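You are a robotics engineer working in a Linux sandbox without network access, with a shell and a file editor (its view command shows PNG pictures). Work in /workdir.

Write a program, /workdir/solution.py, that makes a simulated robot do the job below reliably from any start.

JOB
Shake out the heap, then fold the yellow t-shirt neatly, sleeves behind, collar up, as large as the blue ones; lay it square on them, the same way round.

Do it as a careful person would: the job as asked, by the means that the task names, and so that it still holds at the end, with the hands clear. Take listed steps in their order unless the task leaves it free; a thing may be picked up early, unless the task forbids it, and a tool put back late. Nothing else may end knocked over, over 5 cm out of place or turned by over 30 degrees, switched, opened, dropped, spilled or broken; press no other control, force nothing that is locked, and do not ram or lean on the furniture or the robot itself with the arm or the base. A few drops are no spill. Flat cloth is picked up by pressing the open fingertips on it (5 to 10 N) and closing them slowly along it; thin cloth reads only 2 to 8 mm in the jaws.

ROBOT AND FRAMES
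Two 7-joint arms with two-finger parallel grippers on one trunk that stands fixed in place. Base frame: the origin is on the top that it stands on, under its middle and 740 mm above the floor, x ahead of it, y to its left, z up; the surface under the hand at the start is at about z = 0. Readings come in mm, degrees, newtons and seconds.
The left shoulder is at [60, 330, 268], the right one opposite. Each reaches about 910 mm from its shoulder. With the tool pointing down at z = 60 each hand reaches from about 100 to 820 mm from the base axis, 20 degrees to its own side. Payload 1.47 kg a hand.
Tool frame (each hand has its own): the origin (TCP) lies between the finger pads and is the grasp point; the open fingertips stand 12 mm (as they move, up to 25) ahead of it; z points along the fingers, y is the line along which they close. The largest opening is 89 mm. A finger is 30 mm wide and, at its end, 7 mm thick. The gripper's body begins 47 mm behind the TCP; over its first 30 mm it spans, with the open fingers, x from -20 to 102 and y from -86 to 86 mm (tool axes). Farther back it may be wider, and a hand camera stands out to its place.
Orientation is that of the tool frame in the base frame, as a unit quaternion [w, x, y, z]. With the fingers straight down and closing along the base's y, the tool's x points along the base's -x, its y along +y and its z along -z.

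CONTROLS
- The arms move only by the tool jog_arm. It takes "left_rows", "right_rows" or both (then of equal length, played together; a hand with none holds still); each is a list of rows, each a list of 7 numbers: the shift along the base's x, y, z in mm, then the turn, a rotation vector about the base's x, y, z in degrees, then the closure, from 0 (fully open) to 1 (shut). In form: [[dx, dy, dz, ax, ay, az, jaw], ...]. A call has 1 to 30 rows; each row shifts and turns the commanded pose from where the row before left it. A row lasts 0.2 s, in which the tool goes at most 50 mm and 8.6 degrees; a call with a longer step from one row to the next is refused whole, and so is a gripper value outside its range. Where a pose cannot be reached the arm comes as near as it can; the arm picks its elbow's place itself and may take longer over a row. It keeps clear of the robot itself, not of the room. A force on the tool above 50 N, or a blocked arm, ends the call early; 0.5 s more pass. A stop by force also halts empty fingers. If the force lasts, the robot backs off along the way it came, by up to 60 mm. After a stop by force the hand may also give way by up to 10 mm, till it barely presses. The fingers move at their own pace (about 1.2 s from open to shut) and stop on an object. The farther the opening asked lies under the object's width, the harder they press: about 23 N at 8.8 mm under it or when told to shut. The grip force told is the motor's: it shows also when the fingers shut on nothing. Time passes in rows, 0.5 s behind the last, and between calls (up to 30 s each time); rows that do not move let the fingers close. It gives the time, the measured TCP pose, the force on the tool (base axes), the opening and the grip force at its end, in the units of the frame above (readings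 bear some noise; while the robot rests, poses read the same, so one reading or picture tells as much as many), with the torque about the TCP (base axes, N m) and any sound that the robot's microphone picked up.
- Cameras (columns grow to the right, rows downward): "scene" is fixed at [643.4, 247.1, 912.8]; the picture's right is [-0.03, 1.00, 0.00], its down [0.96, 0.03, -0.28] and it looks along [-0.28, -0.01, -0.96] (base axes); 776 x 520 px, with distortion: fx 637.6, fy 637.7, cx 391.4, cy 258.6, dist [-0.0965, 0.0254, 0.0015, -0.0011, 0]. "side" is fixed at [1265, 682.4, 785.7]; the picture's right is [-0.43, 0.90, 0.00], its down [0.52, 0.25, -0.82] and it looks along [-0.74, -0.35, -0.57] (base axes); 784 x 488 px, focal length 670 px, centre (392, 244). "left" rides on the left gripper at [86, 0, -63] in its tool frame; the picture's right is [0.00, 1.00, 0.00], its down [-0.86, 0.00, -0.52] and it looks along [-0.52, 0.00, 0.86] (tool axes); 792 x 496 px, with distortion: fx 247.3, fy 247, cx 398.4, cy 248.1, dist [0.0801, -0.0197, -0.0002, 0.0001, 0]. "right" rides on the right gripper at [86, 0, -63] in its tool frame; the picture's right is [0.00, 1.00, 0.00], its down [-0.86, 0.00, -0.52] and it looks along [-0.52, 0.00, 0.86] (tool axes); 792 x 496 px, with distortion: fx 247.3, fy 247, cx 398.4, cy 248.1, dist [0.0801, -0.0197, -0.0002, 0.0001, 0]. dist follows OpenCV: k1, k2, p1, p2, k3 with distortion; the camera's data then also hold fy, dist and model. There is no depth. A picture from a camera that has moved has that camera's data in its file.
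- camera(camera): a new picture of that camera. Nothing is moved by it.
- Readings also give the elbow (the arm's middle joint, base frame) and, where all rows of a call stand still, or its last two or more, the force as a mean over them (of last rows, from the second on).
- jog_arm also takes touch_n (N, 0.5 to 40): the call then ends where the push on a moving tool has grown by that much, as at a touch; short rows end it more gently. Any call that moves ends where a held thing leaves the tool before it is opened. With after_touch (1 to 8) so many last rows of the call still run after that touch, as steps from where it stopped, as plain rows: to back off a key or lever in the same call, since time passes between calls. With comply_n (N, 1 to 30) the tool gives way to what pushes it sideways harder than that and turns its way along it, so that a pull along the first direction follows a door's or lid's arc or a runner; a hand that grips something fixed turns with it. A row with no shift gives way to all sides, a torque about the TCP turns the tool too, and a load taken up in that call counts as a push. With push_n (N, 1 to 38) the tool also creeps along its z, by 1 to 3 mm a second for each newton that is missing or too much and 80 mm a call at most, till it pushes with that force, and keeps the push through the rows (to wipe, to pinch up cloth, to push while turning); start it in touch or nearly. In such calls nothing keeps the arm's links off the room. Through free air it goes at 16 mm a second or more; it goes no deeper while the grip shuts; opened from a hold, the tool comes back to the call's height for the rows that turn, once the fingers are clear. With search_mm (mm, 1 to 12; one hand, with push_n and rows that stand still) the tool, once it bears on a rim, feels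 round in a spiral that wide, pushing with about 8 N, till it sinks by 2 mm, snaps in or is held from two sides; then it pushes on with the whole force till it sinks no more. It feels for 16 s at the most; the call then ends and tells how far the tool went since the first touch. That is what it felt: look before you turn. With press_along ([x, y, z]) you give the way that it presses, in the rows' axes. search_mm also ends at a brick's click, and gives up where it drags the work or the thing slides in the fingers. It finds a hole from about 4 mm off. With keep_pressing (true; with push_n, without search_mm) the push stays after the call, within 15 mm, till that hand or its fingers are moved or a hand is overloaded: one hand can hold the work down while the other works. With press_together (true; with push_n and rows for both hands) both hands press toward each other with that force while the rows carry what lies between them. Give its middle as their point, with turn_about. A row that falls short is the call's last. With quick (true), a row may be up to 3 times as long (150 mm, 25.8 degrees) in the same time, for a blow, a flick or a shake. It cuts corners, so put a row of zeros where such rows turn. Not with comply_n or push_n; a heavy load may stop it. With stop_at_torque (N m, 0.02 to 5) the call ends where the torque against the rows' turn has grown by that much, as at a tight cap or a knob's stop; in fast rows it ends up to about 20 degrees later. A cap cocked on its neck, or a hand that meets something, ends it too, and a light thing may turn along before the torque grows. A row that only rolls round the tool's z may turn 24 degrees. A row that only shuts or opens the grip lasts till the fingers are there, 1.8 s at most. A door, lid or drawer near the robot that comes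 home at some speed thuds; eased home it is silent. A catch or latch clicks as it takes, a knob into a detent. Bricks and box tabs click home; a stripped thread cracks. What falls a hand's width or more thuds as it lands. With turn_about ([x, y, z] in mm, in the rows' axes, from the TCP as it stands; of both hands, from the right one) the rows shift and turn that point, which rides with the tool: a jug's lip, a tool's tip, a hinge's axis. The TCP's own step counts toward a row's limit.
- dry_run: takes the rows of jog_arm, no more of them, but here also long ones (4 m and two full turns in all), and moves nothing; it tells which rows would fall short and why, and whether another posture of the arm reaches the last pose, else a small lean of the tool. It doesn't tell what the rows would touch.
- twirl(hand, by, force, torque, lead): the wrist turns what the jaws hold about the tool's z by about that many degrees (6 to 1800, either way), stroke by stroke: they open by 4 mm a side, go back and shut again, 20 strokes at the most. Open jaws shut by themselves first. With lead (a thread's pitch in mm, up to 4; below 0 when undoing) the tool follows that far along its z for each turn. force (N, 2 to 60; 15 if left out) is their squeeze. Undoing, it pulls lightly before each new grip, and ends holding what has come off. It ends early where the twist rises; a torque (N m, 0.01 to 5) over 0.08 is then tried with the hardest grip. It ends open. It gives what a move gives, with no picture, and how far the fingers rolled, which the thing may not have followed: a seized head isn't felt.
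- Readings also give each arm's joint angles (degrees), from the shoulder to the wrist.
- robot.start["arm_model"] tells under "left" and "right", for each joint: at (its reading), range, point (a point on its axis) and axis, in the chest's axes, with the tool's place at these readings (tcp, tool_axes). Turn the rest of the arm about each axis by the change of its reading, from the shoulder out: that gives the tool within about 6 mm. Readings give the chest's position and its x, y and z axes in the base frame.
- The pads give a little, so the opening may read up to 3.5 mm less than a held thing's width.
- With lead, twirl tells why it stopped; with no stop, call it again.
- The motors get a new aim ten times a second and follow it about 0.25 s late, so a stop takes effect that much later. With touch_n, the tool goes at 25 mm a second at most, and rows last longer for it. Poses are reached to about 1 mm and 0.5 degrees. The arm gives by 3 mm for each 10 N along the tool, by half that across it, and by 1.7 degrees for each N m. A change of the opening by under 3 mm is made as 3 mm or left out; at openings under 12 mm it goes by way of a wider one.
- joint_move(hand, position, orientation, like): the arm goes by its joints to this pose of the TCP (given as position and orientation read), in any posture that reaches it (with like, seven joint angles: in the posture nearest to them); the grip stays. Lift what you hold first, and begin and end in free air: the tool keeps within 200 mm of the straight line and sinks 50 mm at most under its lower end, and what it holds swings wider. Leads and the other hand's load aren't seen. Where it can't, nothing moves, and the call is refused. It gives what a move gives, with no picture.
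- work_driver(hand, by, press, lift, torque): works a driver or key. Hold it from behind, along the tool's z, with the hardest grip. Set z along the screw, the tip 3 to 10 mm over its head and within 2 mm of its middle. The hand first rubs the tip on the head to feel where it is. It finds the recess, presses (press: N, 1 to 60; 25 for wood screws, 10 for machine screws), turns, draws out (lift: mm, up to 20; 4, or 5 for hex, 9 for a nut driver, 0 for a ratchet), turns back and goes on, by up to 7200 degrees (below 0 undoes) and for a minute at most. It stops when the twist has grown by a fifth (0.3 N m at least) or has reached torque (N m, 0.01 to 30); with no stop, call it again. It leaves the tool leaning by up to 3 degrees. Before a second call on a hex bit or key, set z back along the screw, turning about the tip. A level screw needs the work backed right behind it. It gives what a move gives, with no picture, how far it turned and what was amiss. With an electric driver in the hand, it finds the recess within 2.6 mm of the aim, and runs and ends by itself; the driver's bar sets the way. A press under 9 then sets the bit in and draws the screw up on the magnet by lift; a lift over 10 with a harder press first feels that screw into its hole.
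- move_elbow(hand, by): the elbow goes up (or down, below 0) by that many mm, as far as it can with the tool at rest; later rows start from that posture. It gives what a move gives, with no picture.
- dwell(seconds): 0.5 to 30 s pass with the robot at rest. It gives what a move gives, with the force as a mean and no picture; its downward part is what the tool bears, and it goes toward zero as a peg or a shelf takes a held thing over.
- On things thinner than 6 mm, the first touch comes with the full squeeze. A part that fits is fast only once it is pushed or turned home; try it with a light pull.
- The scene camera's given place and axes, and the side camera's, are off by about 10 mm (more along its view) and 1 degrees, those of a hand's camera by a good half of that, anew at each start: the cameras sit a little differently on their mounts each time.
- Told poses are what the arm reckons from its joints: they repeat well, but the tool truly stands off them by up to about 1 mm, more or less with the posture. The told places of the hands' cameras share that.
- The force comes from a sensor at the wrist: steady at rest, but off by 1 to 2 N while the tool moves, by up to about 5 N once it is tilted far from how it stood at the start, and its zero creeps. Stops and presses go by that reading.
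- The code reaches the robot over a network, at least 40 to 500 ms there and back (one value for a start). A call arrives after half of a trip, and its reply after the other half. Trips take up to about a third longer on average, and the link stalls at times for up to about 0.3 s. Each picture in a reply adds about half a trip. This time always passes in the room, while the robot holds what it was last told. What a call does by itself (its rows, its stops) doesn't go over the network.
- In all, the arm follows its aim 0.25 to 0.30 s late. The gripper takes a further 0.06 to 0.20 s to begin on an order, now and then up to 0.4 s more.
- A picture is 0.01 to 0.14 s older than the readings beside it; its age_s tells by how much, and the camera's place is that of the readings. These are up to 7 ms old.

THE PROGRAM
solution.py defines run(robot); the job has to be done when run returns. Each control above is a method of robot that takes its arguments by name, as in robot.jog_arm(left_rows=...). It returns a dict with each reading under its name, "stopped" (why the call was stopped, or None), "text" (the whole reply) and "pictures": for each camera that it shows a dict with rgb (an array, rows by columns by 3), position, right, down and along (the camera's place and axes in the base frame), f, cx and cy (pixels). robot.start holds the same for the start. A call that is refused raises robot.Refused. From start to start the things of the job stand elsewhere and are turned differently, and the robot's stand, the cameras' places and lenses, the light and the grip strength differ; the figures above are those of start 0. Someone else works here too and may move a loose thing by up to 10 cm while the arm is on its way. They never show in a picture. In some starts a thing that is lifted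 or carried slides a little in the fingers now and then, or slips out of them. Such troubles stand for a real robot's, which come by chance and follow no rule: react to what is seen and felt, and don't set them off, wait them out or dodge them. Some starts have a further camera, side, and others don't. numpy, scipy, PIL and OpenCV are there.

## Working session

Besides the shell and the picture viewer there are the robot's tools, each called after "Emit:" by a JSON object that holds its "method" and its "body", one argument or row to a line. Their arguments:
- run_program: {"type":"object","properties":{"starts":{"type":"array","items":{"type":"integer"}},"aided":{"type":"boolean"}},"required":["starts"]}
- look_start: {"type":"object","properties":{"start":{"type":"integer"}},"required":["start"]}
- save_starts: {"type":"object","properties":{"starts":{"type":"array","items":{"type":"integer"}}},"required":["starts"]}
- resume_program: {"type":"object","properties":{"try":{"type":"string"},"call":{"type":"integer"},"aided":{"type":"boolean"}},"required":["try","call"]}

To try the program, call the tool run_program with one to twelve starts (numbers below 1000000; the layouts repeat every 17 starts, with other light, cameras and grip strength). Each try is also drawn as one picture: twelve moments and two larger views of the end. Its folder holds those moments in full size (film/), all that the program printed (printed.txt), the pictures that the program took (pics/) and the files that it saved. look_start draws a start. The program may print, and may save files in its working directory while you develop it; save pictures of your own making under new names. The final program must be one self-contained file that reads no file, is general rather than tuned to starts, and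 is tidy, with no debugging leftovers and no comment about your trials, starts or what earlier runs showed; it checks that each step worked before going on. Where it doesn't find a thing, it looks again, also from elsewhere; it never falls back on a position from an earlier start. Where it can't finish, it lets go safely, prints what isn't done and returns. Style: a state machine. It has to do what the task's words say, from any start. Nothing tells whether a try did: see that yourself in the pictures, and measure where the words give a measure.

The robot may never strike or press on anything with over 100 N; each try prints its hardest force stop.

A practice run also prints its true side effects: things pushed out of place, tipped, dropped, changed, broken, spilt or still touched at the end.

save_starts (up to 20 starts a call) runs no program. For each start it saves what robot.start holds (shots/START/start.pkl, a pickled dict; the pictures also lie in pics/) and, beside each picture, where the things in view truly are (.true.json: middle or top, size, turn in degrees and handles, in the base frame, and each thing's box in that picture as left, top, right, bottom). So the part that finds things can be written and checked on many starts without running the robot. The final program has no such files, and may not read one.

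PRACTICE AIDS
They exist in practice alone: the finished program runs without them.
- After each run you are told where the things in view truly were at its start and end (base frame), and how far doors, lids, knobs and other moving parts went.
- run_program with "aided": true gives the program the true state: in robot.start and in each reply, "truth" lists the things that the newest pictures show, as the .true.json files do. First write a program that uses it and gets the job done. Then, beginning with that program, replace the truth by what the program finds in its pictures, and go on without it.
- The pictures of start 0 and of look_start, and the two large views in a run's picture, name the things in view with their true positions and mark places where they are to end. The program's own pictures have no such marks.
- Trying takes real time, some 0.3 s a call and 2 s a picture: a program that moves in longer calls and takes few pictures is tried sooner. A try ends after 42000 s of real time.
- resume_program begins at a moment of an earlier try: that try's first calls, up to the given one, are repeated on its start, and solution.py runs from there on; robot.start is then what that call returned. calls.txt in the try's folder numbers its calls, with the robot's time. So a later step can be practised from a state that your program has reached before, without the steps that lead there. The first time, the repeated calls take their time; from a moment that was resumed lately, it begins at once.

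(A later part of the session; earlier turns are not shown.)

View /tmp/m.jpg

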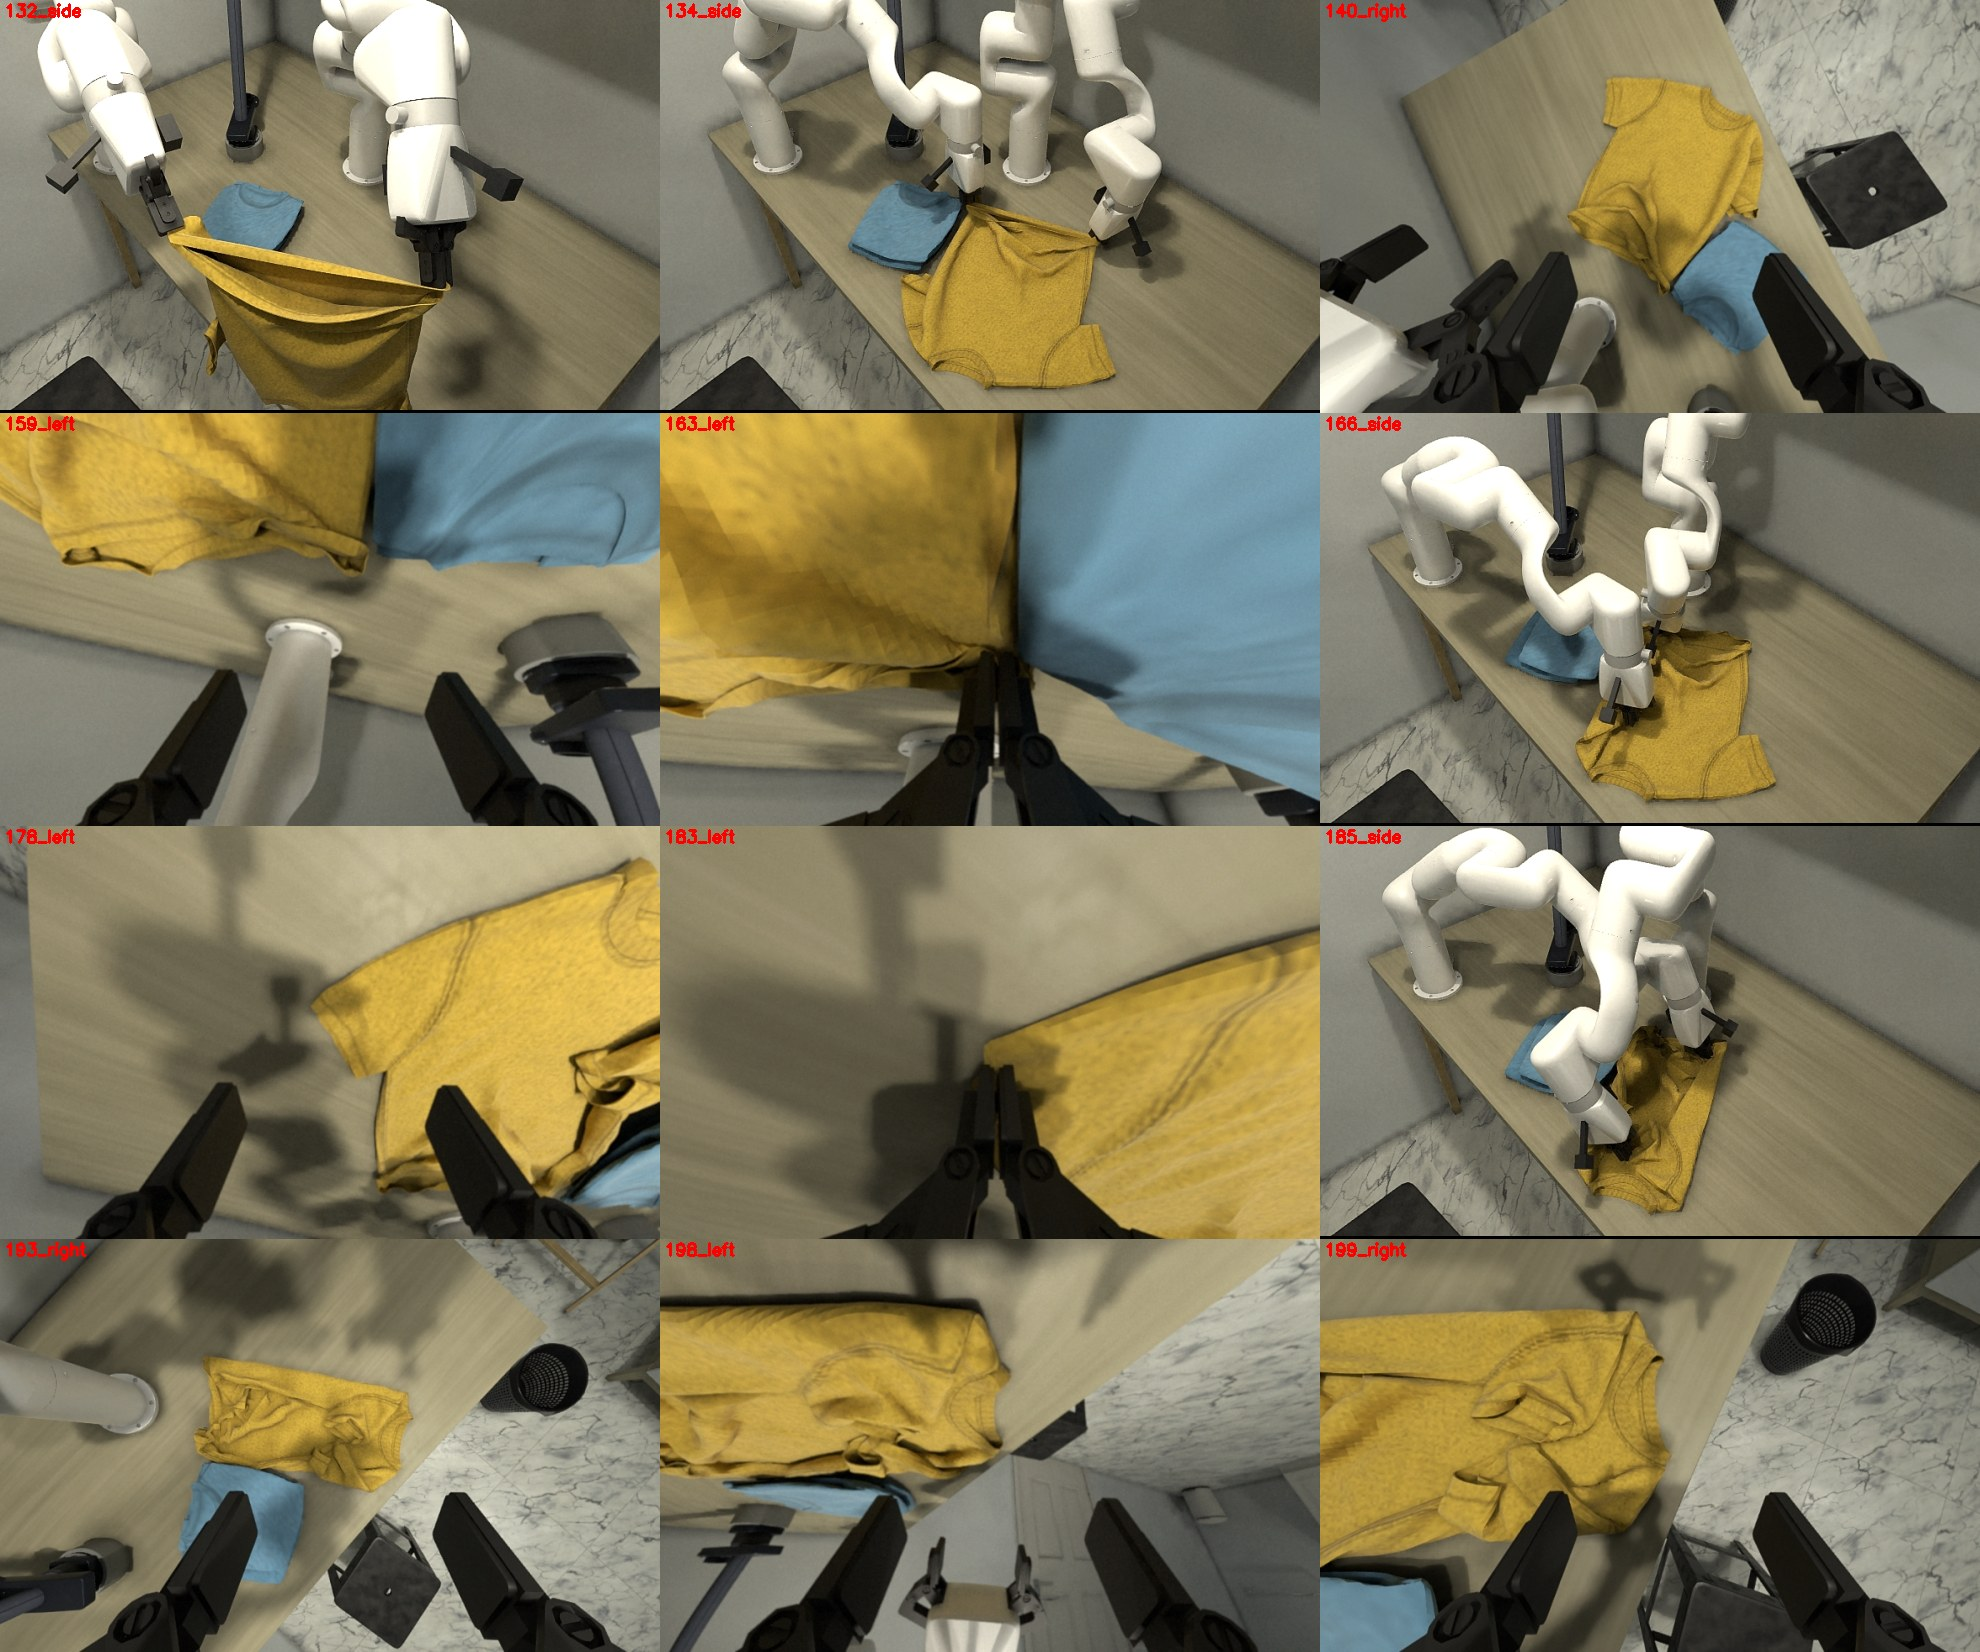

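```bash
cd /workdir; cat > dev/pinches.py <<'E'
import sys; sys.path.insert(0,'/workdir/dev')
from lib import *
def tool(r,h):
    w,x,y,z=r[h+'_orientation']; return np.array(r[h+'_position']),Rotation.from_quat([x,y,z,w]).as_matrix()
def outlines(run):
    out=[]
    for tag,o,st,bits,shape,y in recs(f'/workdir/runs/{run}/seen.pkl'):
        out.append((tag,Outline(Grid(o,st),np.unpackbits(bits)[:shape[0]*shape[1]].reshape(shape).astype(bool)),y))
    return out
if __name__=='__main__':
  for run in sys.argv[1:]:
    L=list(recs(f'/workdir/runs/{run}/log.pkl')); O=outlines(run); print(run)
    for n,(name,k,r) in enumerate(L):
        if 'push_n' not in k: continue
        prev=L[n-1][2]; y=[t for t in prev['truth'] if 'yellow' in t['name']] if prev.get('truth') else None
        after=[x[2] for x in L[n+1:n+6] if x[0]=='jog_arm'][:3]
        for h in HANDS:
            if h+'_rows' not in k: continue
            p,R=tool(prev,h); w=prev[h+'_width']; tip=p+TIP*R[:,2]; p2,R2=tool(r,h); tip2=p2+TIP*R2[:,2]
            inw=unit((np.array(k[h+'_rows'])[:,:3].sum(0))*[1,1,0])
            best=None
            print(' ',n+1,h[0],'pitch %3.0f roll %4.1f open %2.0f z0 %4.1f z1 %4.1f'%(np.degrees(np.arcsin(R[2,0])),np.degrees(np.arcsin(R[2,1]))*np.sign(R[:,1]@inw),w,tip[2],tip2[2]),'dt %.1f'%(r['time']-prev['time']),
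                  'w %.1f g%2.0f'%(r[h+'_width'],r[h+'_gripper_force']),'then',' '.join('%.1f/g%2.0f/f%.1f'%(a[h+'_width'],a[h+'_gripper_force'],norm(np.array(a[h+'_force']))) for a in after if a[h+'_width']<20))
E
python dev/pinches.py 007_start1 007_start2 007_start3 007_start14 2>&1 | cut -c1-140
```

```text
007_start1
  22 l pitch  -4 roll  0.0 open 42 z0 16.6 z1  7.5 dt 2.9 w 4.5 g23 then 4.5/g23/f4.2 4.5/g24/f2.3
  42 l pitch  -8 roll -0.2 open 42 z0 14.8 z1  7.7 dt 7.2 w 6.4 g17 then 5.8/g15/f2.9 5.8/g15/f2.7 5.8/g14/f2.8
  42 r pitch  26 roll  0.3 open 42 z0 17.5 z1 11.2 dt 7.2 w 3.8 g 5 then 3.5/g 4/f0.6 0.0/g19/f0.6
  67 l pitch   2 roll  0.1 open 42 z0 16.5 z1  6.8 dt 2.7 w 5.8 g16 then 4.8/g16/f3.6 3.5/g23/f1.5
  82 l pitch  -2 roll -0.2 open 42 z0 15.6 z1  4.4 dt 7.3 w 6.1 g10 then 4.5/g23/f3.1 4.5/g23/f3.5 3.8/g23/f1.4
  82 r pitch  32 roll -0.1 open 42 z0 15.8 z1 10.5 dt 7.3 w 4.8 g 7 then 4.5/g 6/f1.0 4.5/g 6/f2.3 4.5/g 6/f1.1
  103 l pitch  -6 roll -0.0 open 42 z0 16.2 z1  3.5 dt 7.3 w 2.6 g 5 then 2.6/g 5/f2.6 2.6/g 4/f3.8 2.9/g 5/f4.2
  103 r pitch  12 roll  0.1 open 42 z0 16.6 z1  3.7 dt 7.3 w 2.9 g20 then 2.9/g19/f1.2 2.9/g20/f3.5 2.9/g19/f3.1
  134 l pitch -16 roll -0.2 open 33 z0 33.5 z1 13.1 dt 7.3 w 1.9 g21 then 1.9/g21/f2.9
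  134 r pitch  -0 roll -0.1 open 32 z0 14.9 z1  2.3 dt 7.3 w 2.6 g12 then 2.6/g11/f0.5
  152 l pitch   0 roll  0.0 open 32 z0 15.4 z1  2.1 dt 7.3 w 1.9 g 9 then 1.9/g 9/f1.0
  152 r pitch  36 roll  0.0 open 32 z0 14.5 z1 11.2 dt 7.3 w 1.9 g17 then 1.9/g17/f0.8
  170 l pitch -32 roll -0.1 open 32 z0 18.3 z1  8.9 dt 7.3 w 0.0 g 7 then 
  170 r pitch  37 roll  0.1 open 32 z0 19.0 z1 10.7 dt 7.3 w 2.6 g20 then 
  185 l pitch -29 roll  0.1 open 32 z0 18.7 z1  8.4 dt 7.3 w 0.0 g10 then 
  185 r pitch  37 roll -0.0 open 32 z0 19.0 z1 10.1 dt 7.3 w 1.9 g23 then 
  198 l pitch  -1 roll -0.2 open 42 z0 15.5 z1  4.7 dt 7.3 w 3.8 g23 then 3.8/g23/f1.5 3.8/g23/f2.1 3.5/g23/f3.4
  198 r pitch   5 roll  0.0 open 42 z0 16.0 z1  2.6 dt 7.3 w 3.5 g 9 then 3.2/g 9/f1.4 2.9/g 8/f2.1 2.9/g 8/f2.8
  223 l pitch  -9 roll -0.1 open 42 z0 16.6 z1  7.3 dt 7.3 w 4.5 g23 then 3.5/g23/f2.0 3.5/g22/f4.3 3.5/g23/f2.9
  223 r pitch  48 roll -0.3 open 42 z0 17.0 z1 13.6 dt 7.3 w 3.2 g 9 then 2.6/g 7/f1.5 2.9/g 8/f4.1 2.6/g 8/f2.0
  246 l pitch  -1 roll  0.0 open 42 z0 16.6 z1 10.1 dt 3.0 w 4.5 g23 then 4.5/g23/f2.1 4.5/g23/f2.4 4.5/g23/f4.7
  246 r pitch -21 roll -0.0 open 42 z0 16.3 z1  7.7 dt 3.0 w 3.8 g23 then 3.5/g23/f1.3 3.5/g23/f1.9 3.5/g23/f1.3
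  270 l pitch  15 roll  0.5 open 42 z0 16.0 z1  5.9 dt 7.3 w 6.1 g14 then 4.8/g23/f2.0 4.8/g23/f2.3 4.5/g23/f1.6
  270 r pitch  12 roll -0.4 open 42 z0 15.8 z1  4.3 dt 7.3 w 3.8 g 4 then 3.5/g 3/f1.6 0.0/g19/f0.9 0.0/g19/f0.6
  294 l pitch   4 roll  0.2 open 42 z0 16.3 z1  3.1 dt 7.2 w 3.5 g23 then 3.2/g23/f1.9 3.2/g23/f3.5 3.2/g23/f3.0
  294 r pitch  51 roll  0.1 open 42 z0 17.1 z1 12.8 dt 7.2 w 3.8 g 6 then 3.5/g 6/f1.3 3.5/g 6/f4.0 3.5/g 5/f2.5
007_start2
  42 r pitch  -1 roll  0.1 open 42 z0 16.2 z1  9.5 dt 3.3 w 5.0 g28 then 4.3/g28/f1.2 5.0/g28/f0.3
  56 r pitch  -1 roll  0.1 open 42 z0 15.2 z1  5.9 dt 2.8 w 2.6 g27 then 2.6/g26/f1.4 2.6/g26/f0.4
  69 l pitch  -6 roll  0.0 open 42 z0 16.5 z1  3.4 dt 7.3 w 3.6 g 9 then 3.3/g 8/f0.7 3.3/g 8/f3.4 3.3/g 8/f1.8
  69 r pitch   1 roll -0.3 open 42 z0 16.6 z1  5.5 dt 7.3 w 3.6 g29 then 3.3/g28/f0.8 3.3/g27/f2.7 3.3/g28/f2.2
  91 l pitch  10 roll -0.1 open 42 z0 15.6 z1  3.9 dt 7.3 w 3.3 g 4 then 2.6/g 3/f0.8 2.0/g28/f3.5 2.0/g28/f3.7
  91 r pitch   9 roll -0.1 open 42 z0 16.3 z1  3.6 dt 7.3 w 2.3 g 4 then 2.3/g 4/f1.3 3.3/g 6/f3.4 2.6/g 6/f2.6
  108 l pitch  -7 roll -0.2 open 42 z0 16.2 z1  4.5 dt 7.3 w 3.3 g 7 then 3.3/g 6/f0.5 3.3/g 7/f3.1 2.6/g 6/f2.3
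  108 r pitch  -5 roll -0.0 open 42 z0 16.3 z1  4.6 dt 7.3 w 5.9 g16 then 5.3/g28/f1.0 5.3/g28/f3.0 5.0/g28/f2.0
  125 l pitch   5 roll  0.0 open 42 z0 16.3 z1  2.7 dt 7.3 w 1.7 g 3 then 0.3/g 0/f0.3
  125 r pitch  -1 roll -0.0 open 42 z0 16.1 z1  2.1 dt 7.3 w 3.3 g28 then 3.3/g28/f0.7
  137 l pitch   3 roll  0.3 open 42 z0 15.3 z1  2.4 dt 7.2 w 3.3 g28 then 2.6/g28/f0.8 2.6/g28/f3.0 2.6/g28/f2.0
  137 r pitch   4 roll -0.1 open 42 z0 17.2 z1  3.6 dt 7.2 w 5.9 g15 then 5.3/g28/f0.9 5.3/g28/f2.9 5.3/g28/f2.2
  154 l pitch   6 roll -0.2 open 42 z0 15.8 z1  3.0 dt 7.3 w 4.0 g 4 then 
  154 r pitch  -1 roll  0.2 open 42 z0 15.9 z1  1.6 dt 7.3 w 0.0 g23 then 
  166 l pitch  11 roll -0.2 open 42 z0 15.8 z1  4.2 dt 7.2 w 3.6 g 6 then 3.6/g 5/f0.7 3.6/g 6/f3.2 4.0/g 6/f2.7
  166 r pitch   1 roll  0.2 open 42 z0 16.3 z1  3.0 dt 7.2 w 2.0 g28 then 2.0/g28/f0.5 2.0/g28/f2.7 2.0/g28/f2.0
  200 l pitch   2 roll  0.0 open 32 z0 14.6 z1  2.1 dt 3.0 w 3.6 g28 then 3.3/g28/f0.3
  200 r pitch  -5 roll -0.2 open 32 z0 14.5 z1  4.7 dt 3.0 w 3.6 g28 then 3.6/g29/f0.3
  220 l pitch   1 roll  0.1 open 42 z0 15.7 z1  7.0 dt 7.2 w 4.0 g10 then 3.6/g 9/f0.6 3.6/g 8/f3.4 3.6/g 8/f2.4
  220 r pitch   4 roll  0.2 open 42 z0 15.0 z1  4.4 dt 7.2 w 5.3 g19 then 5.3/g17/f0.4 5.3/g18/f2.9 5.3/g18/f1.6
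  282 l pitch -10 roll -0.3 open 32 z0 15.1 z1  5.8 dt 3.4 w 3.3 g28 then 3.3/g28/f0.8
  282 r pitch  -2 roll  0.0 open 32 z0 14.9 z1  3.6 dt 3.4 w 4.3 g28 then 4.0/g27/f0.5
  297 l pitch  -0 roll  0.1 open 28 z0 14.6 z1  2.6 dt 7.3 w 7.6 g 3 then 3.3/g24/f0.9
  314 l pitch  12 roll  0.0 open 32 z0 14.9 z1  5.6 dt 3.1 w 2.6 g28 then 2.6/g28/f1.0
  314 r pitch  -1 roll  0.0 open 32 z0 16.3 z1  4.0 dt 3.1 w 3.3 g27 then 3.3/g28/f0.7
  331 l pitch  -0 roll  0.1 open 32 z0 15.4 z1  2.2 dt 7.3 w 3.3 g 8 then 2.6/g 6/f1.3
  348 l pitch   0 roll  0.1 open 32 z0 19.6 z1  3.1 dt 7.3 w 1.7 g28 then 
  348 r pitch -28 roll -0.3 open 32 z0 18.7 z1  7.9 dt 7.3 w 0.3 g 1 then 
007_start3
  46 r pitch  -2 roll  0.2 open 42 z0 15.4 z1  7.2 dt 3.8 w 4.8 g28 then 4.4/g28/f1.0 4.4/g27/f1.7
  60 r pitch   2 roll  0.1 open 42 z0 16.3 z1  2.5 dt 7.3 w 2.9 g12 then 2.9/g10/f0.9 2.9/g11/f0.6
  75 l pitch   8 roll -0.2 open 42 z0 16.1 z1  5.0 dt 7.2 w 3.6 g28 then 3.2/g29/f0.8 3.2/g28/f2.7 3.2/g28/f4.7
  75 r pitch  -2 roll  0.1 open 42 z0 16.1 z1  8.9 dt 7.2 w 6.8 g13 then 5.1/g28/f2.1 5.1/g28/f4.6 5.1/g28/f6.4
  98 r pitch   1 roll  0.2 open 42 z0 15.9 z1  4.5 dt 3.0 w 3.2 g28 then 3.2/g27/f1.4 3.2/g28/f0.5
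  112 r pitch   6 roll  0.3 open 42 z0 16.0 z1  5.6 dt 2.7 w 4.4 g28 then 4.0/g28/f0.9 4.0/g28/f0.6
  127 l pitch   1 roll  0.0 open 42 z0 16.2 z1  5.1 dt 7.3 w 5.1 g28 then 4.4/g28/f0.8 4.4/g28/f1.1 4.0/g28/f3.1
  127 r pitch  -4 roll -0.1 open 42 z0 16.4 z1  4.9 dt 7.3 w 4.0 g 9 then 3.2/g 8/f0.8 3.2/g 8/f1.7 3.2/g 7/f2.0
  146 l pitch   0 roll  0.2 open 42 z0 15.8 z1  2.2 dt 7.2 w 4.0 g28 then 
  146 r pitch   0 roll -0.3 open 42 z0 16.5 z1  1.9 dt 7.2 w 0.0 g10 then 
  157 l pitch   1 roll  0.1 open 42 z0 15.4 z1  3.1 dt 7.2 w 3.2 g28 then 3.2/g28/f1.9
  157 r pitch   8 roll -0.1 open 42 z0 15.6 z1  3.8 dt 7.2 w 1.1 g 0 then 0.0/g23/f0.2
  174 r pitch -19 roll  0.2 open 42 z0 16.2 z1 11.5 dt 7.3 w 3.6 g 7 then 3.2/g 6/f0.6 3.2/g 6/f0.7
  187 r pitch   2 roll  0.2 open 42 z0 16.3 z1  5.4 dt 2.8 w 4.8 g28 then 4.8/g28/f1.0 4.8/g28/f0.9
  202 l pitch -13 roll -0.2 open 42 z0 16.5 z1  6.9 dt 3.2 w 6.5 g18 then 5.5/g17/f0.4 5.5/g17/f1.8 5.1/g28/f4.7
  202 r pitch   7 roll -0.2 open 42 z0 16.6 z1  5.7 dt 3.2 w 4.8 g28 then 4.4/g28/f1.0 4.4/g28/f2.6 4.4/g28/f3.3
  219 l pitch  -2 roll -0.2 open 42 z0 14.6 z1  2.1 dt 7.3 w 2.9 g 8 then 2.9/g 8/f1.3 2.9/g 8/f1.8 3.6/g 9/f2.6
  219 r pitch   4 roll  0.1 open 42 z0 16.3 z1  2.9 dt 7.3 w 2.1 g10 then 2.1/g10/f0.5 2.1/g10/f2.8 2.1/g10/f2.7
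  250 r pitch  -2 roll  0.1 open 32 z0 15.7 z1  2.9 dt 2.8 w 3.6 g23 then 3.6/g22/f0.5
  266 l pitch  -0 roll -0.2 open 24 z0 14.4 z1  1.5 dt 2.8 w 2.1 g28 then 2.1/g28/f0.8
  284 l pitch   4 roll  0.0 open 32 z0 15.5 z1  3.5 dt 3.1 w 4.8 g28 then 4.8/g28/f0.8
  284 r pitch  -3 roll -0.2 open 32 z0 15.5 z1  2.6 dt 3.1 w 2.1 g28 then 2.1/g28/f0.9
007_start14
  32 l pitch  -1 roll -0.0 open 42 z0 15.8 z1 10.5 dt 2.7 w 7.3 g17 then 5.9/g14/f0.8 5.5/g14/f1.5
  52 l pitch   3 roll -0.2 open 42 z0 16.0 z1  5.4 dt 3.0 w 5.5 g16 then 5.3/g14/f1.3 5.3/g14/f5.3
  71 l pitch  -3 roll  0.2 open 42 z0 16.0 z1  5.7 dt 2.7 w 6.4 g14 then 5.9/g14/f0.9 5.9/g13/f3.9 5.5/g13/f4.1
  71 r pitch  -9 roll -0.2 open 42 z0 16.1 z1  3.9 dt 2.7 w 6.8 g14 then 6.4/g13/f1.0 6.4/g13/f3.3 6.4/g13/f10.3
  96 l pitch   7 roll  0.0 open 42 z0 16.5 z1  5.6 dt 7.3 w 5.3 g14 then 4.4/g13/f1.1 4.4/g14/f4.0 4.4/g13/f3.7
  96 r pitch   4 roll  0.1 open 42 z0 16.4 z1  2.5 dt 7.3 w 2.4 g 8 then 2.4/g 8/f1.9 2.9/g 8/f3.2 2.4/g20/f3.0
  119 l pitch  18 roll  0.2 open 42 z0 16.3 z1  5.8 dt 7.4 w 2.9 g 8 then 2.4/g 8/f2.5 2.0/g21/f5.1
  119 r pitch -18 roll  0.1 open 42 z0 15.9 z1  6.0 dt 7.4 w 3.5 g21 then 3.5/g21/f2.8 3.5/g21/f4.4 3.5/g21/f2.1
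  151 l pitch  23 roll  0.1 open 42 z0 16.9 z1  7.8 dt 3.3 w 4.0 g20 then 4.0/g21/f1.5 4.0/g21/f3.3
  170 l pitch  -0 roll  0.1 open 42 z0 15.4 z1  2.6 dt 3.1 w 3.5 g20 then 3.5/g21/f1.6 3.5/g20/f3.5 3.3/g21/f2.9
  170 r pitch  -2 roll -0.1 open 42 z0 15.7 z1  3.6 dt 3.1 w 5.3 g21 then 4.4/g21/f1.2 4.4/g20/f2.7 4.4/g21/f3.0
  191 l pitch   7 roll -0.0 open 42 z0 16.1 z1  3.7 dt 4.1 w 2.4 g19 then 
  191 r pitch   0 roll  0.0 open 42 z0 26.1 z1  1.3 dt 4.1 w 0.0 g17 then 
  212 l pitch   7 roll -0.3 open 42 z0 15.4 z1  3.9 dt 7.3 w 6.4 g 3 then 2.9/g20/f1.3 2.9/g21/f2.3 2.9/g21/f1.9
  212 r pitch  11 roll  0.4 open 42 z0 56.4 z1 46.1 dt 7.3 w 5.5 g 4 then 2.9/g20/f1.4 2.9/g21/f2.0 2.4/g21/f1.3
  235 l pitch  19 roll -0.0 open 42 z0 16.1 z1  6.1 dt 7.3 w 3.5 g 6 then 3.3/g 5/f1.8 0.9/g 0/f1.8 0.9/g 0/f1.2
  235 r pitch   4 roll -0.1 open 42 z0 15.4 z1  2.5 dt 7.3 w 3.5 g21 then 3.5/g21/f2.1 3.5/g21/f2.9 3.5/g21/f0.5
  261 l pitch   1 roll  0.1 open 42 z0 15.5 z1  2.7 dt 7.3 w 4.0 g 7 then 3.5/g 7/f1.5 3.5/g 7/f2.0 3.3/g 6/f3.5
  261 r pitch  -7 roll -0.2 open 42 z0 16.1 z1  4.3 dt 7.3 w 6.4 g 5 then 3.5/g21/f1.9 3.5/g21/f1.9 3.5/g20/f1.0
  285 l pitch  17 roll -0.0 open 42 z0 16.4 z1  6.2 dt 3.1 w 3.5 g21 then 
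  285 r pitch  -5 roll -0.0 open 42 z0 15.5 z1  3.0 dt 3.1 w 0.0 g18 then 
  302 l pitch  14 roll  0.0 open 42 z0 16.1 z1  5.7 dt 7.3 w 5.9 g 2 then 2.9/g21/f1.6 2.9/g21/f1.0 2.9/g21/f7.3
  302 r pitch -15 roll  0.1 open 42 z0 16.3 z1  5.7 dt 7.3 w 4.4 g 6 then 4.0/g 5/f1.6 0.0/g10/f1.6 0.0/g18/f0.8
```

```bash
cd /workdir; ls runs/006_start0 runs/005_start1; python - <<'E'
import sys; sys.path.insert(0,'/workdir/dev')
from lib import *
import os
for run in sorted(glob.glob('runs/00[56]*')):
    if not os.path.exists(run+'/log.pkl'): continue
    try: L=list(recs(run+'/log.pkl'))
    except Exception as e: print(run,e); continue
    out=[]; shown=False
    for n,rec in enumerate(L):
        name,k,r=rec[:3]
        if 'push_n' not in k: continue
        for h in HANDS:
            if k.get(h+'_rows'):
                if not shown: print(run,np.round(89*(1-np.array(k[h+'_rows'])[:,6])).tolist(),{a:b for a,b in k.items() if 'rows' not in a}); shown=True
                out.append('%.1f/g%.0f/%.1fs'%(r[h+'_width'],r[h+'_gripper_force'],r['time']-L[n-1][2]['time']))
    print('  ',' '.join(out))
E
grep -B8 -A6 'did not get' runs/007_start0/printed.txt | cut -c1-200;  grep -B6 -A2 'was blocked' runs/007_start1/printed.txt | cut -c1-250; grep -B32 -A3 'was blocked' runs/007_start2/printed.txt | sed 's/| think [0-9.]* real//' | cut -c1-200
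```

```text
runs/005_start1:
calls.txt
chart1.jpg
chart2.jpg
chart3.jpg
film.png
log.pkl
printed.txt
solution.py

runs/006_start0:
calls.txt
film.png
log.pkl
printed.txt
solution.py
runs/005_start1 [42.0, 42.0, 42.0, 35.0, 28.0, 21.0, 14.0, 7.0, 0.0] {'push_n': 7.0, 'press_along': [0, 0, -1]}
   9.0/g3/8.5s 6.7/g3/8.5s
runs/005_start2 [42.0, 42.0, 42.0, 35.0, 28.0, 21.0, 14.0, 7.0, 0.0] {'push_n': 7.0, 'press_along': [0, 0, -1]}
   7.3/g8/8.4s 3.3/g27/4.3s 7.6/g6/8.9s 3.6/g27/8.9s 6.3/g4/8.7s 4.0/g28/8.7s
runs/005_start3 [42.0, 42.0, 42.0, 35.0, 28.0, 21.0, 14.0, 7.0, 0.0] {'push_n': 7.0, 'press_along': [0, 0, -1]}
   7.2/g24/4.4s 7.6/g25/4.8s 3.2/g28/14.2s 7.6/g6/14.2s 7.2/g7/8.4s 7.6/g6/8.4s
runs/005_start5 [42.0, 42.0, 42.0, 35.0, 28.0, 21.0, 14.0, 7.0, 0.0] {'push_n': 7.0, 'press_along': [0, 0, -1]}
   2.0/g20/4.0s 7.7/g5/8.2s 7.1/g23/8.4s 8.0/g4/8.4s 2.7/g25/4.2s 9.2/g25/4.2s
runs/005_start6 [42.0, 42.0, 42.0, 35.0, 28.0, 21.0, 14.0, 7.0, 0.0] {'push_n': 7.0, 'press_along': [0, 0, -1]}
   8.2/g4/8.5s 7.6/g5/8.9s 2.6/g17/8.7s 7.3/g3/8.7s
runs/005_start9 [42.0, 42.0, 42.0, 35.0, 28.0, 21.0, 14.0, 7.0, 0.0] {'push_n': 7.0, 'press_along': [0, 0, -1]}
   7.7/g25/3.6s 6.8/g5/8.7s 8.4/g5/8.9s 8.4/g23/8.9s 7.3/g4/8.6s 3.3/g27/8.6s
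runs/006_start0 [42.0, 0.0] {'push_n': 7, 'press_along': [0, 0, -1]}
shaking the shirt out
  HOLD HS {'l': [354.0, 504.0], 'r': [629.0, 292.0]} spot [317. 419.] 336 top 410 strain [1.0, 0.9] 3s
121 joint_move left  | think 3.7 real 18/3024 t 287.7(+9.0)  l[356, 513, 136] w88.8 f0 r[321, 38, 266] w88.8 f1 dq 3
122 joint_move right  | think 0.0 real 8/3032 t 290.4(+2.7)  l[356, 513, 136] w88.8 f0 r[620, 282, 134] w88.8 f1 dq 2
123 jog_arm 6  | think 0.1 real 41/3073 t 292.9(+2.5)  l[356, 505, 41] w41.9 f1 r[619, 284, 38] w42.4 f1
124 jog_arm 9 push | think 0.0 real 266/3339 t 300.5(+7.6)  l[367, 493, 35] w6.4 f7 r[621, 283, 33] w5.6 f7
125 jog_arm 14  | think 0.0 real 127/3466 t 304.4(+3.9)  l[787, 390, 416] w4.8 f1 r[658, 76, 416] w4.8 f2
126 jog_arm 9  | think 0.0 real 108/3574 t 307.4(+3.0)  l[794, 408, 416] w4.8 f1 r[646, 50, 416] w4.8 f2
  the left hand did not get where it was sent
127 jog_arm 10  | think 0.0 real 71/3645 t 311.5(+4.1)  l[794, 409, 142] w60.0 f0 r[646, 49, 255] w59.5 f2
128 jog_arm 3  | think 0.0 real 9/3654 t 313.2(+1.7)  l[794, 409, 146] w88.8 f0 r[646, 49, 258] w88.8 f2
seeing how the yellow shirt lies
129 joint_move left  | think 0.2 real 7/3662 t 316.3(+3.1)  l[582, 378, 414] w88.8 f0 r[646, 49, 258] w88.8 f2 dq 1
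130 joint_move right  | think 0.0 real 8/3670 t 319.0(+2.7)  l[582, 378, 414] w88.8 f0 r[464, 199, 390] w88.8 f2 dq 1
131 camera right  | think 0.0 real 2/3672 t 319.0(+0.0) 
270 jog_arm 9 push | think 0.0 real 229/7038 t 598.7(+7.3)  l[255, 276, 30] w6.1 f4 r[480, 271, 29] w3.8 f7
271 jog_arm 16  | think 0.0 real 140/7178 t 603.6(+4.9)  l[766, 344, 490] w4.8 f2 r[724, 127, 477] w3.5 f2
272 jog_arm 6  | think 0.0 real 64/7242 t 606.2(+2.6) stopped in row 6 (right hand): the held thing left the tool; the commanded pose is now the measured one l[778, 396, 490] w4.8 f2 r[714, 75, 476] w0.0 f1
273 camera side  | think 0.0 real 9/7251 t 606.2(+0.0) 
274 jog_arm 26  | think 0.0 real 229/7480 t 612.7(+6.5)  l[306, 491, 36] w4.5 f2 r[236, 198, 74] w0.0 f1
275 camera side  | think 0.0 real 6/7486 t 612.7(+0.0) 
276 jog_arm 9  | think 0.0 real 97/7583 t 616.7(+4.0) stopped in row 6 (left hand): the arm was blocked (forearm on something outside); the commanded pose is now the measured one l[284, 499, 39] w28.5 f2 r[213, 205, 77] w28.2 f1
  the move was stopped: stopped in row 6 (left hand): the arm was blocked (forearm on something outside); the commanded pose is now the measured one
277 jog_arm 5  | think 0.0 real 48/7630 t 619.2(+2.5)  l[284, 500, 42] w60.5 f2 r[213, 205, 80] w59.5 f1
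278 jog_arm 5  | think 0.0 real 18/7649 t 621.1(+1.9)  l[284, 499, 45] w89.0 f2 r[213, 205, 158] w88.3 f1
247 camera left   2/5939 t 552.2(+0.0) 
248 camera scene   2/5941 t 552.2(+0.0) 
  CARRY {'l': [[379.0, -33.0], [-502.0, 266.0]]} to misfit 289
  FOLDS {1: 105} FOLD_SIDE [[158.0, 38.0], [208.0, 334.0]] TRUE open 0.82 top 46.0 cross 124
  SEE 13 area 153336 open 1 flat 1 face 1 [12.9  1.9  8.8  5.7  9.3] contrast 0.027 ([583.0, 35.0], 219) TRUE open 0.82 top 46.0 cross 124
folding a side in
249 joint_move right   29/5980 t 563.6(+11.4)  l[-293, 278, 240] w88.8 f0 r[76, 167, 350] w88.8 f0 dq 2
250 joint_move right   4/5984 t 565.0(+1.4)  l[-293, 278, 240] w88.8 f0 r[182, -40, 233] w88.8 f1 dq 2
251 joint_move left   11/5995 t 568.8(+3.8)  l[-96, 458, 147] w88.8 f0 r[182, -40, 233] w88.8 f1 dq 15
252 joint_move left   8/6004 t 572.1(+3.3)  l[80, 472, 153] w88.8 f0 r[182, -40, 233] w88.8 f0 dq 2
REFUSED joint_move it found no way there; nothing moved
253 joint_move left   4/6009 t 573.7(+1.6)  l[112, 501, 224] w88.8 f0 r[182, -40, 233] w88.8 f0 dq 0
REFUSED joint_move it found no way there; nothing moved
254 joint_move left   3/6012 t 575.0(+1.3)  l[138, 505, 258] w88.8 f0 r[182, -40, 233] w88.8 f0 dq 0
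REFUSED joint_move it found no way there; nothing moved
255 joint_move left   3/6016 t 576.2(+1.2)  l[150, 502, 273] w88.8 f0 r[182, -40, 233] w88.8 f0 dq 18
REFUSED joint_move it found no way there; nothing moved
256 jog_arm 1   2/6018 t 577.2(+1.0)  l[166, 499, 288] w88.8 f0 r[182, -40, 233] w88.8 f1
257 joint_move left   8/6027 t 580.4(+3.2)  l[160, 397, 449] w88.8 f1 r[182, -40, 233] w88.8 f0 dq 70
REFUSED joint_move it found no way there; nothing moved
258 joint_move left   4/6032 t 582.3(+1.9)  l[120, 395, 477] w88.8 f1 r[182, -40, 233] w88.8 f0 dq 3
REFUSED joint_move it found no way there; nothing moved
259 joint_move left   3/6036 t 583.6(+1.3)  l[108, 418, 479] w88.8 f1 r[182, -40, 233] w88.8 f0 dq 3
260 joint_move left   3/6039 t 584.8(+1.2)  l[116, 448, 471] w88.8 f1 r[182, -40, 233] w88.8 f0 dq 1
261 joint_move left   10/6050 t 588.5(+3.7)  l[139, 287, 449] w88.8 f0 r[182, -40, 233] w88.8 f0 dq 174
  the arms do not take the postures asked
checking the folded sides
REFUSED joint_move it found no way there; nothing moved
REFUSED joint_move it found no way there; nothing moved
REFUSED joint_move it found no way there; nothing moved
262 joint_move left   3/6061 t 591.9(+3.4)  l[116, 301, 439] w88.8 f1 r[182, -40, 233] w88.8 f0 dq 0
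REFUSED joint_move it found no way there; nothing moved
263 jog_arm 3   9/6070 t 595.3(+3.4) stopped in row 1 (left hand): the arm was blocked (upper arm on something outside); the commanded pose is now the measured one l[114, 300, 439] w88.8 f1 r[182, -40
  the move was stopped: stopped in row 1 (left hand): the arm was blocked (upper arm on something outside); the commanded pose is now the measured one
checking the folded sides
264 joint_move left   8/6079 t 598.3(+3.0)  l[-76, 299, 214] w88.8 f1 r[182, -40, 233] w88.8 f0 dq 1
265 joint_move left   6/6085 t 600.5(+2.2)  l[-154, 359, 185] w88.8 f1 r[182, -40, 233] w88.8 f1 dq 1Traceback (most recent call last):
  File "<stdin>", line 15, in <module>
KeyError: 'time'
```

```bash
cd /workdir; ls; wc -l src/*; ls runs dev
```

```text
data
dev
pics
runs
shots
solution.py
src
start0
   165 src/a_geom.py
   312 src/b_arm.py
   125 src/c_body.py
   291 src/d_sight.py
   383 src/e_moves.py
   347 src/f_plans.py
   153 src/g_eyes.py
    73 src/h_holds.py
   261 src/i_job.py
   155 src/z_weights.py
  2265 total
dev:
__pycache__
acts.py
aid.py
b1.py
build.py
charts.py
cloth.py
core.py
draw.py
ed.py
exp005.py
fold1.py
foldtest.py
gaptest.py
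gen.py
hooks.py
jit.py
lib.py
mock.py
mock0.py
mont.py
net.py
ov.py
piles.py
pinches.py
pm.py
sheet.py
spots.py
stat1.py
steptest.py
table.py
top.py
why.py

runs:
002_start1
003_start0
003_start10
003_start14
003_start15
003_start2
003_start5
003_start6
003_start9
005_start1
005_start2
005_start3
005_start5
005_start6
005_start9
006_start0
006_start10
006_start12
006_start13
006_start16
006_start2
006_start3
006_start4
006_start5
006_start6
006_start7
006_start9
007_start0
007_start1
007_start14
007_start2
007_start3
007_start9
```

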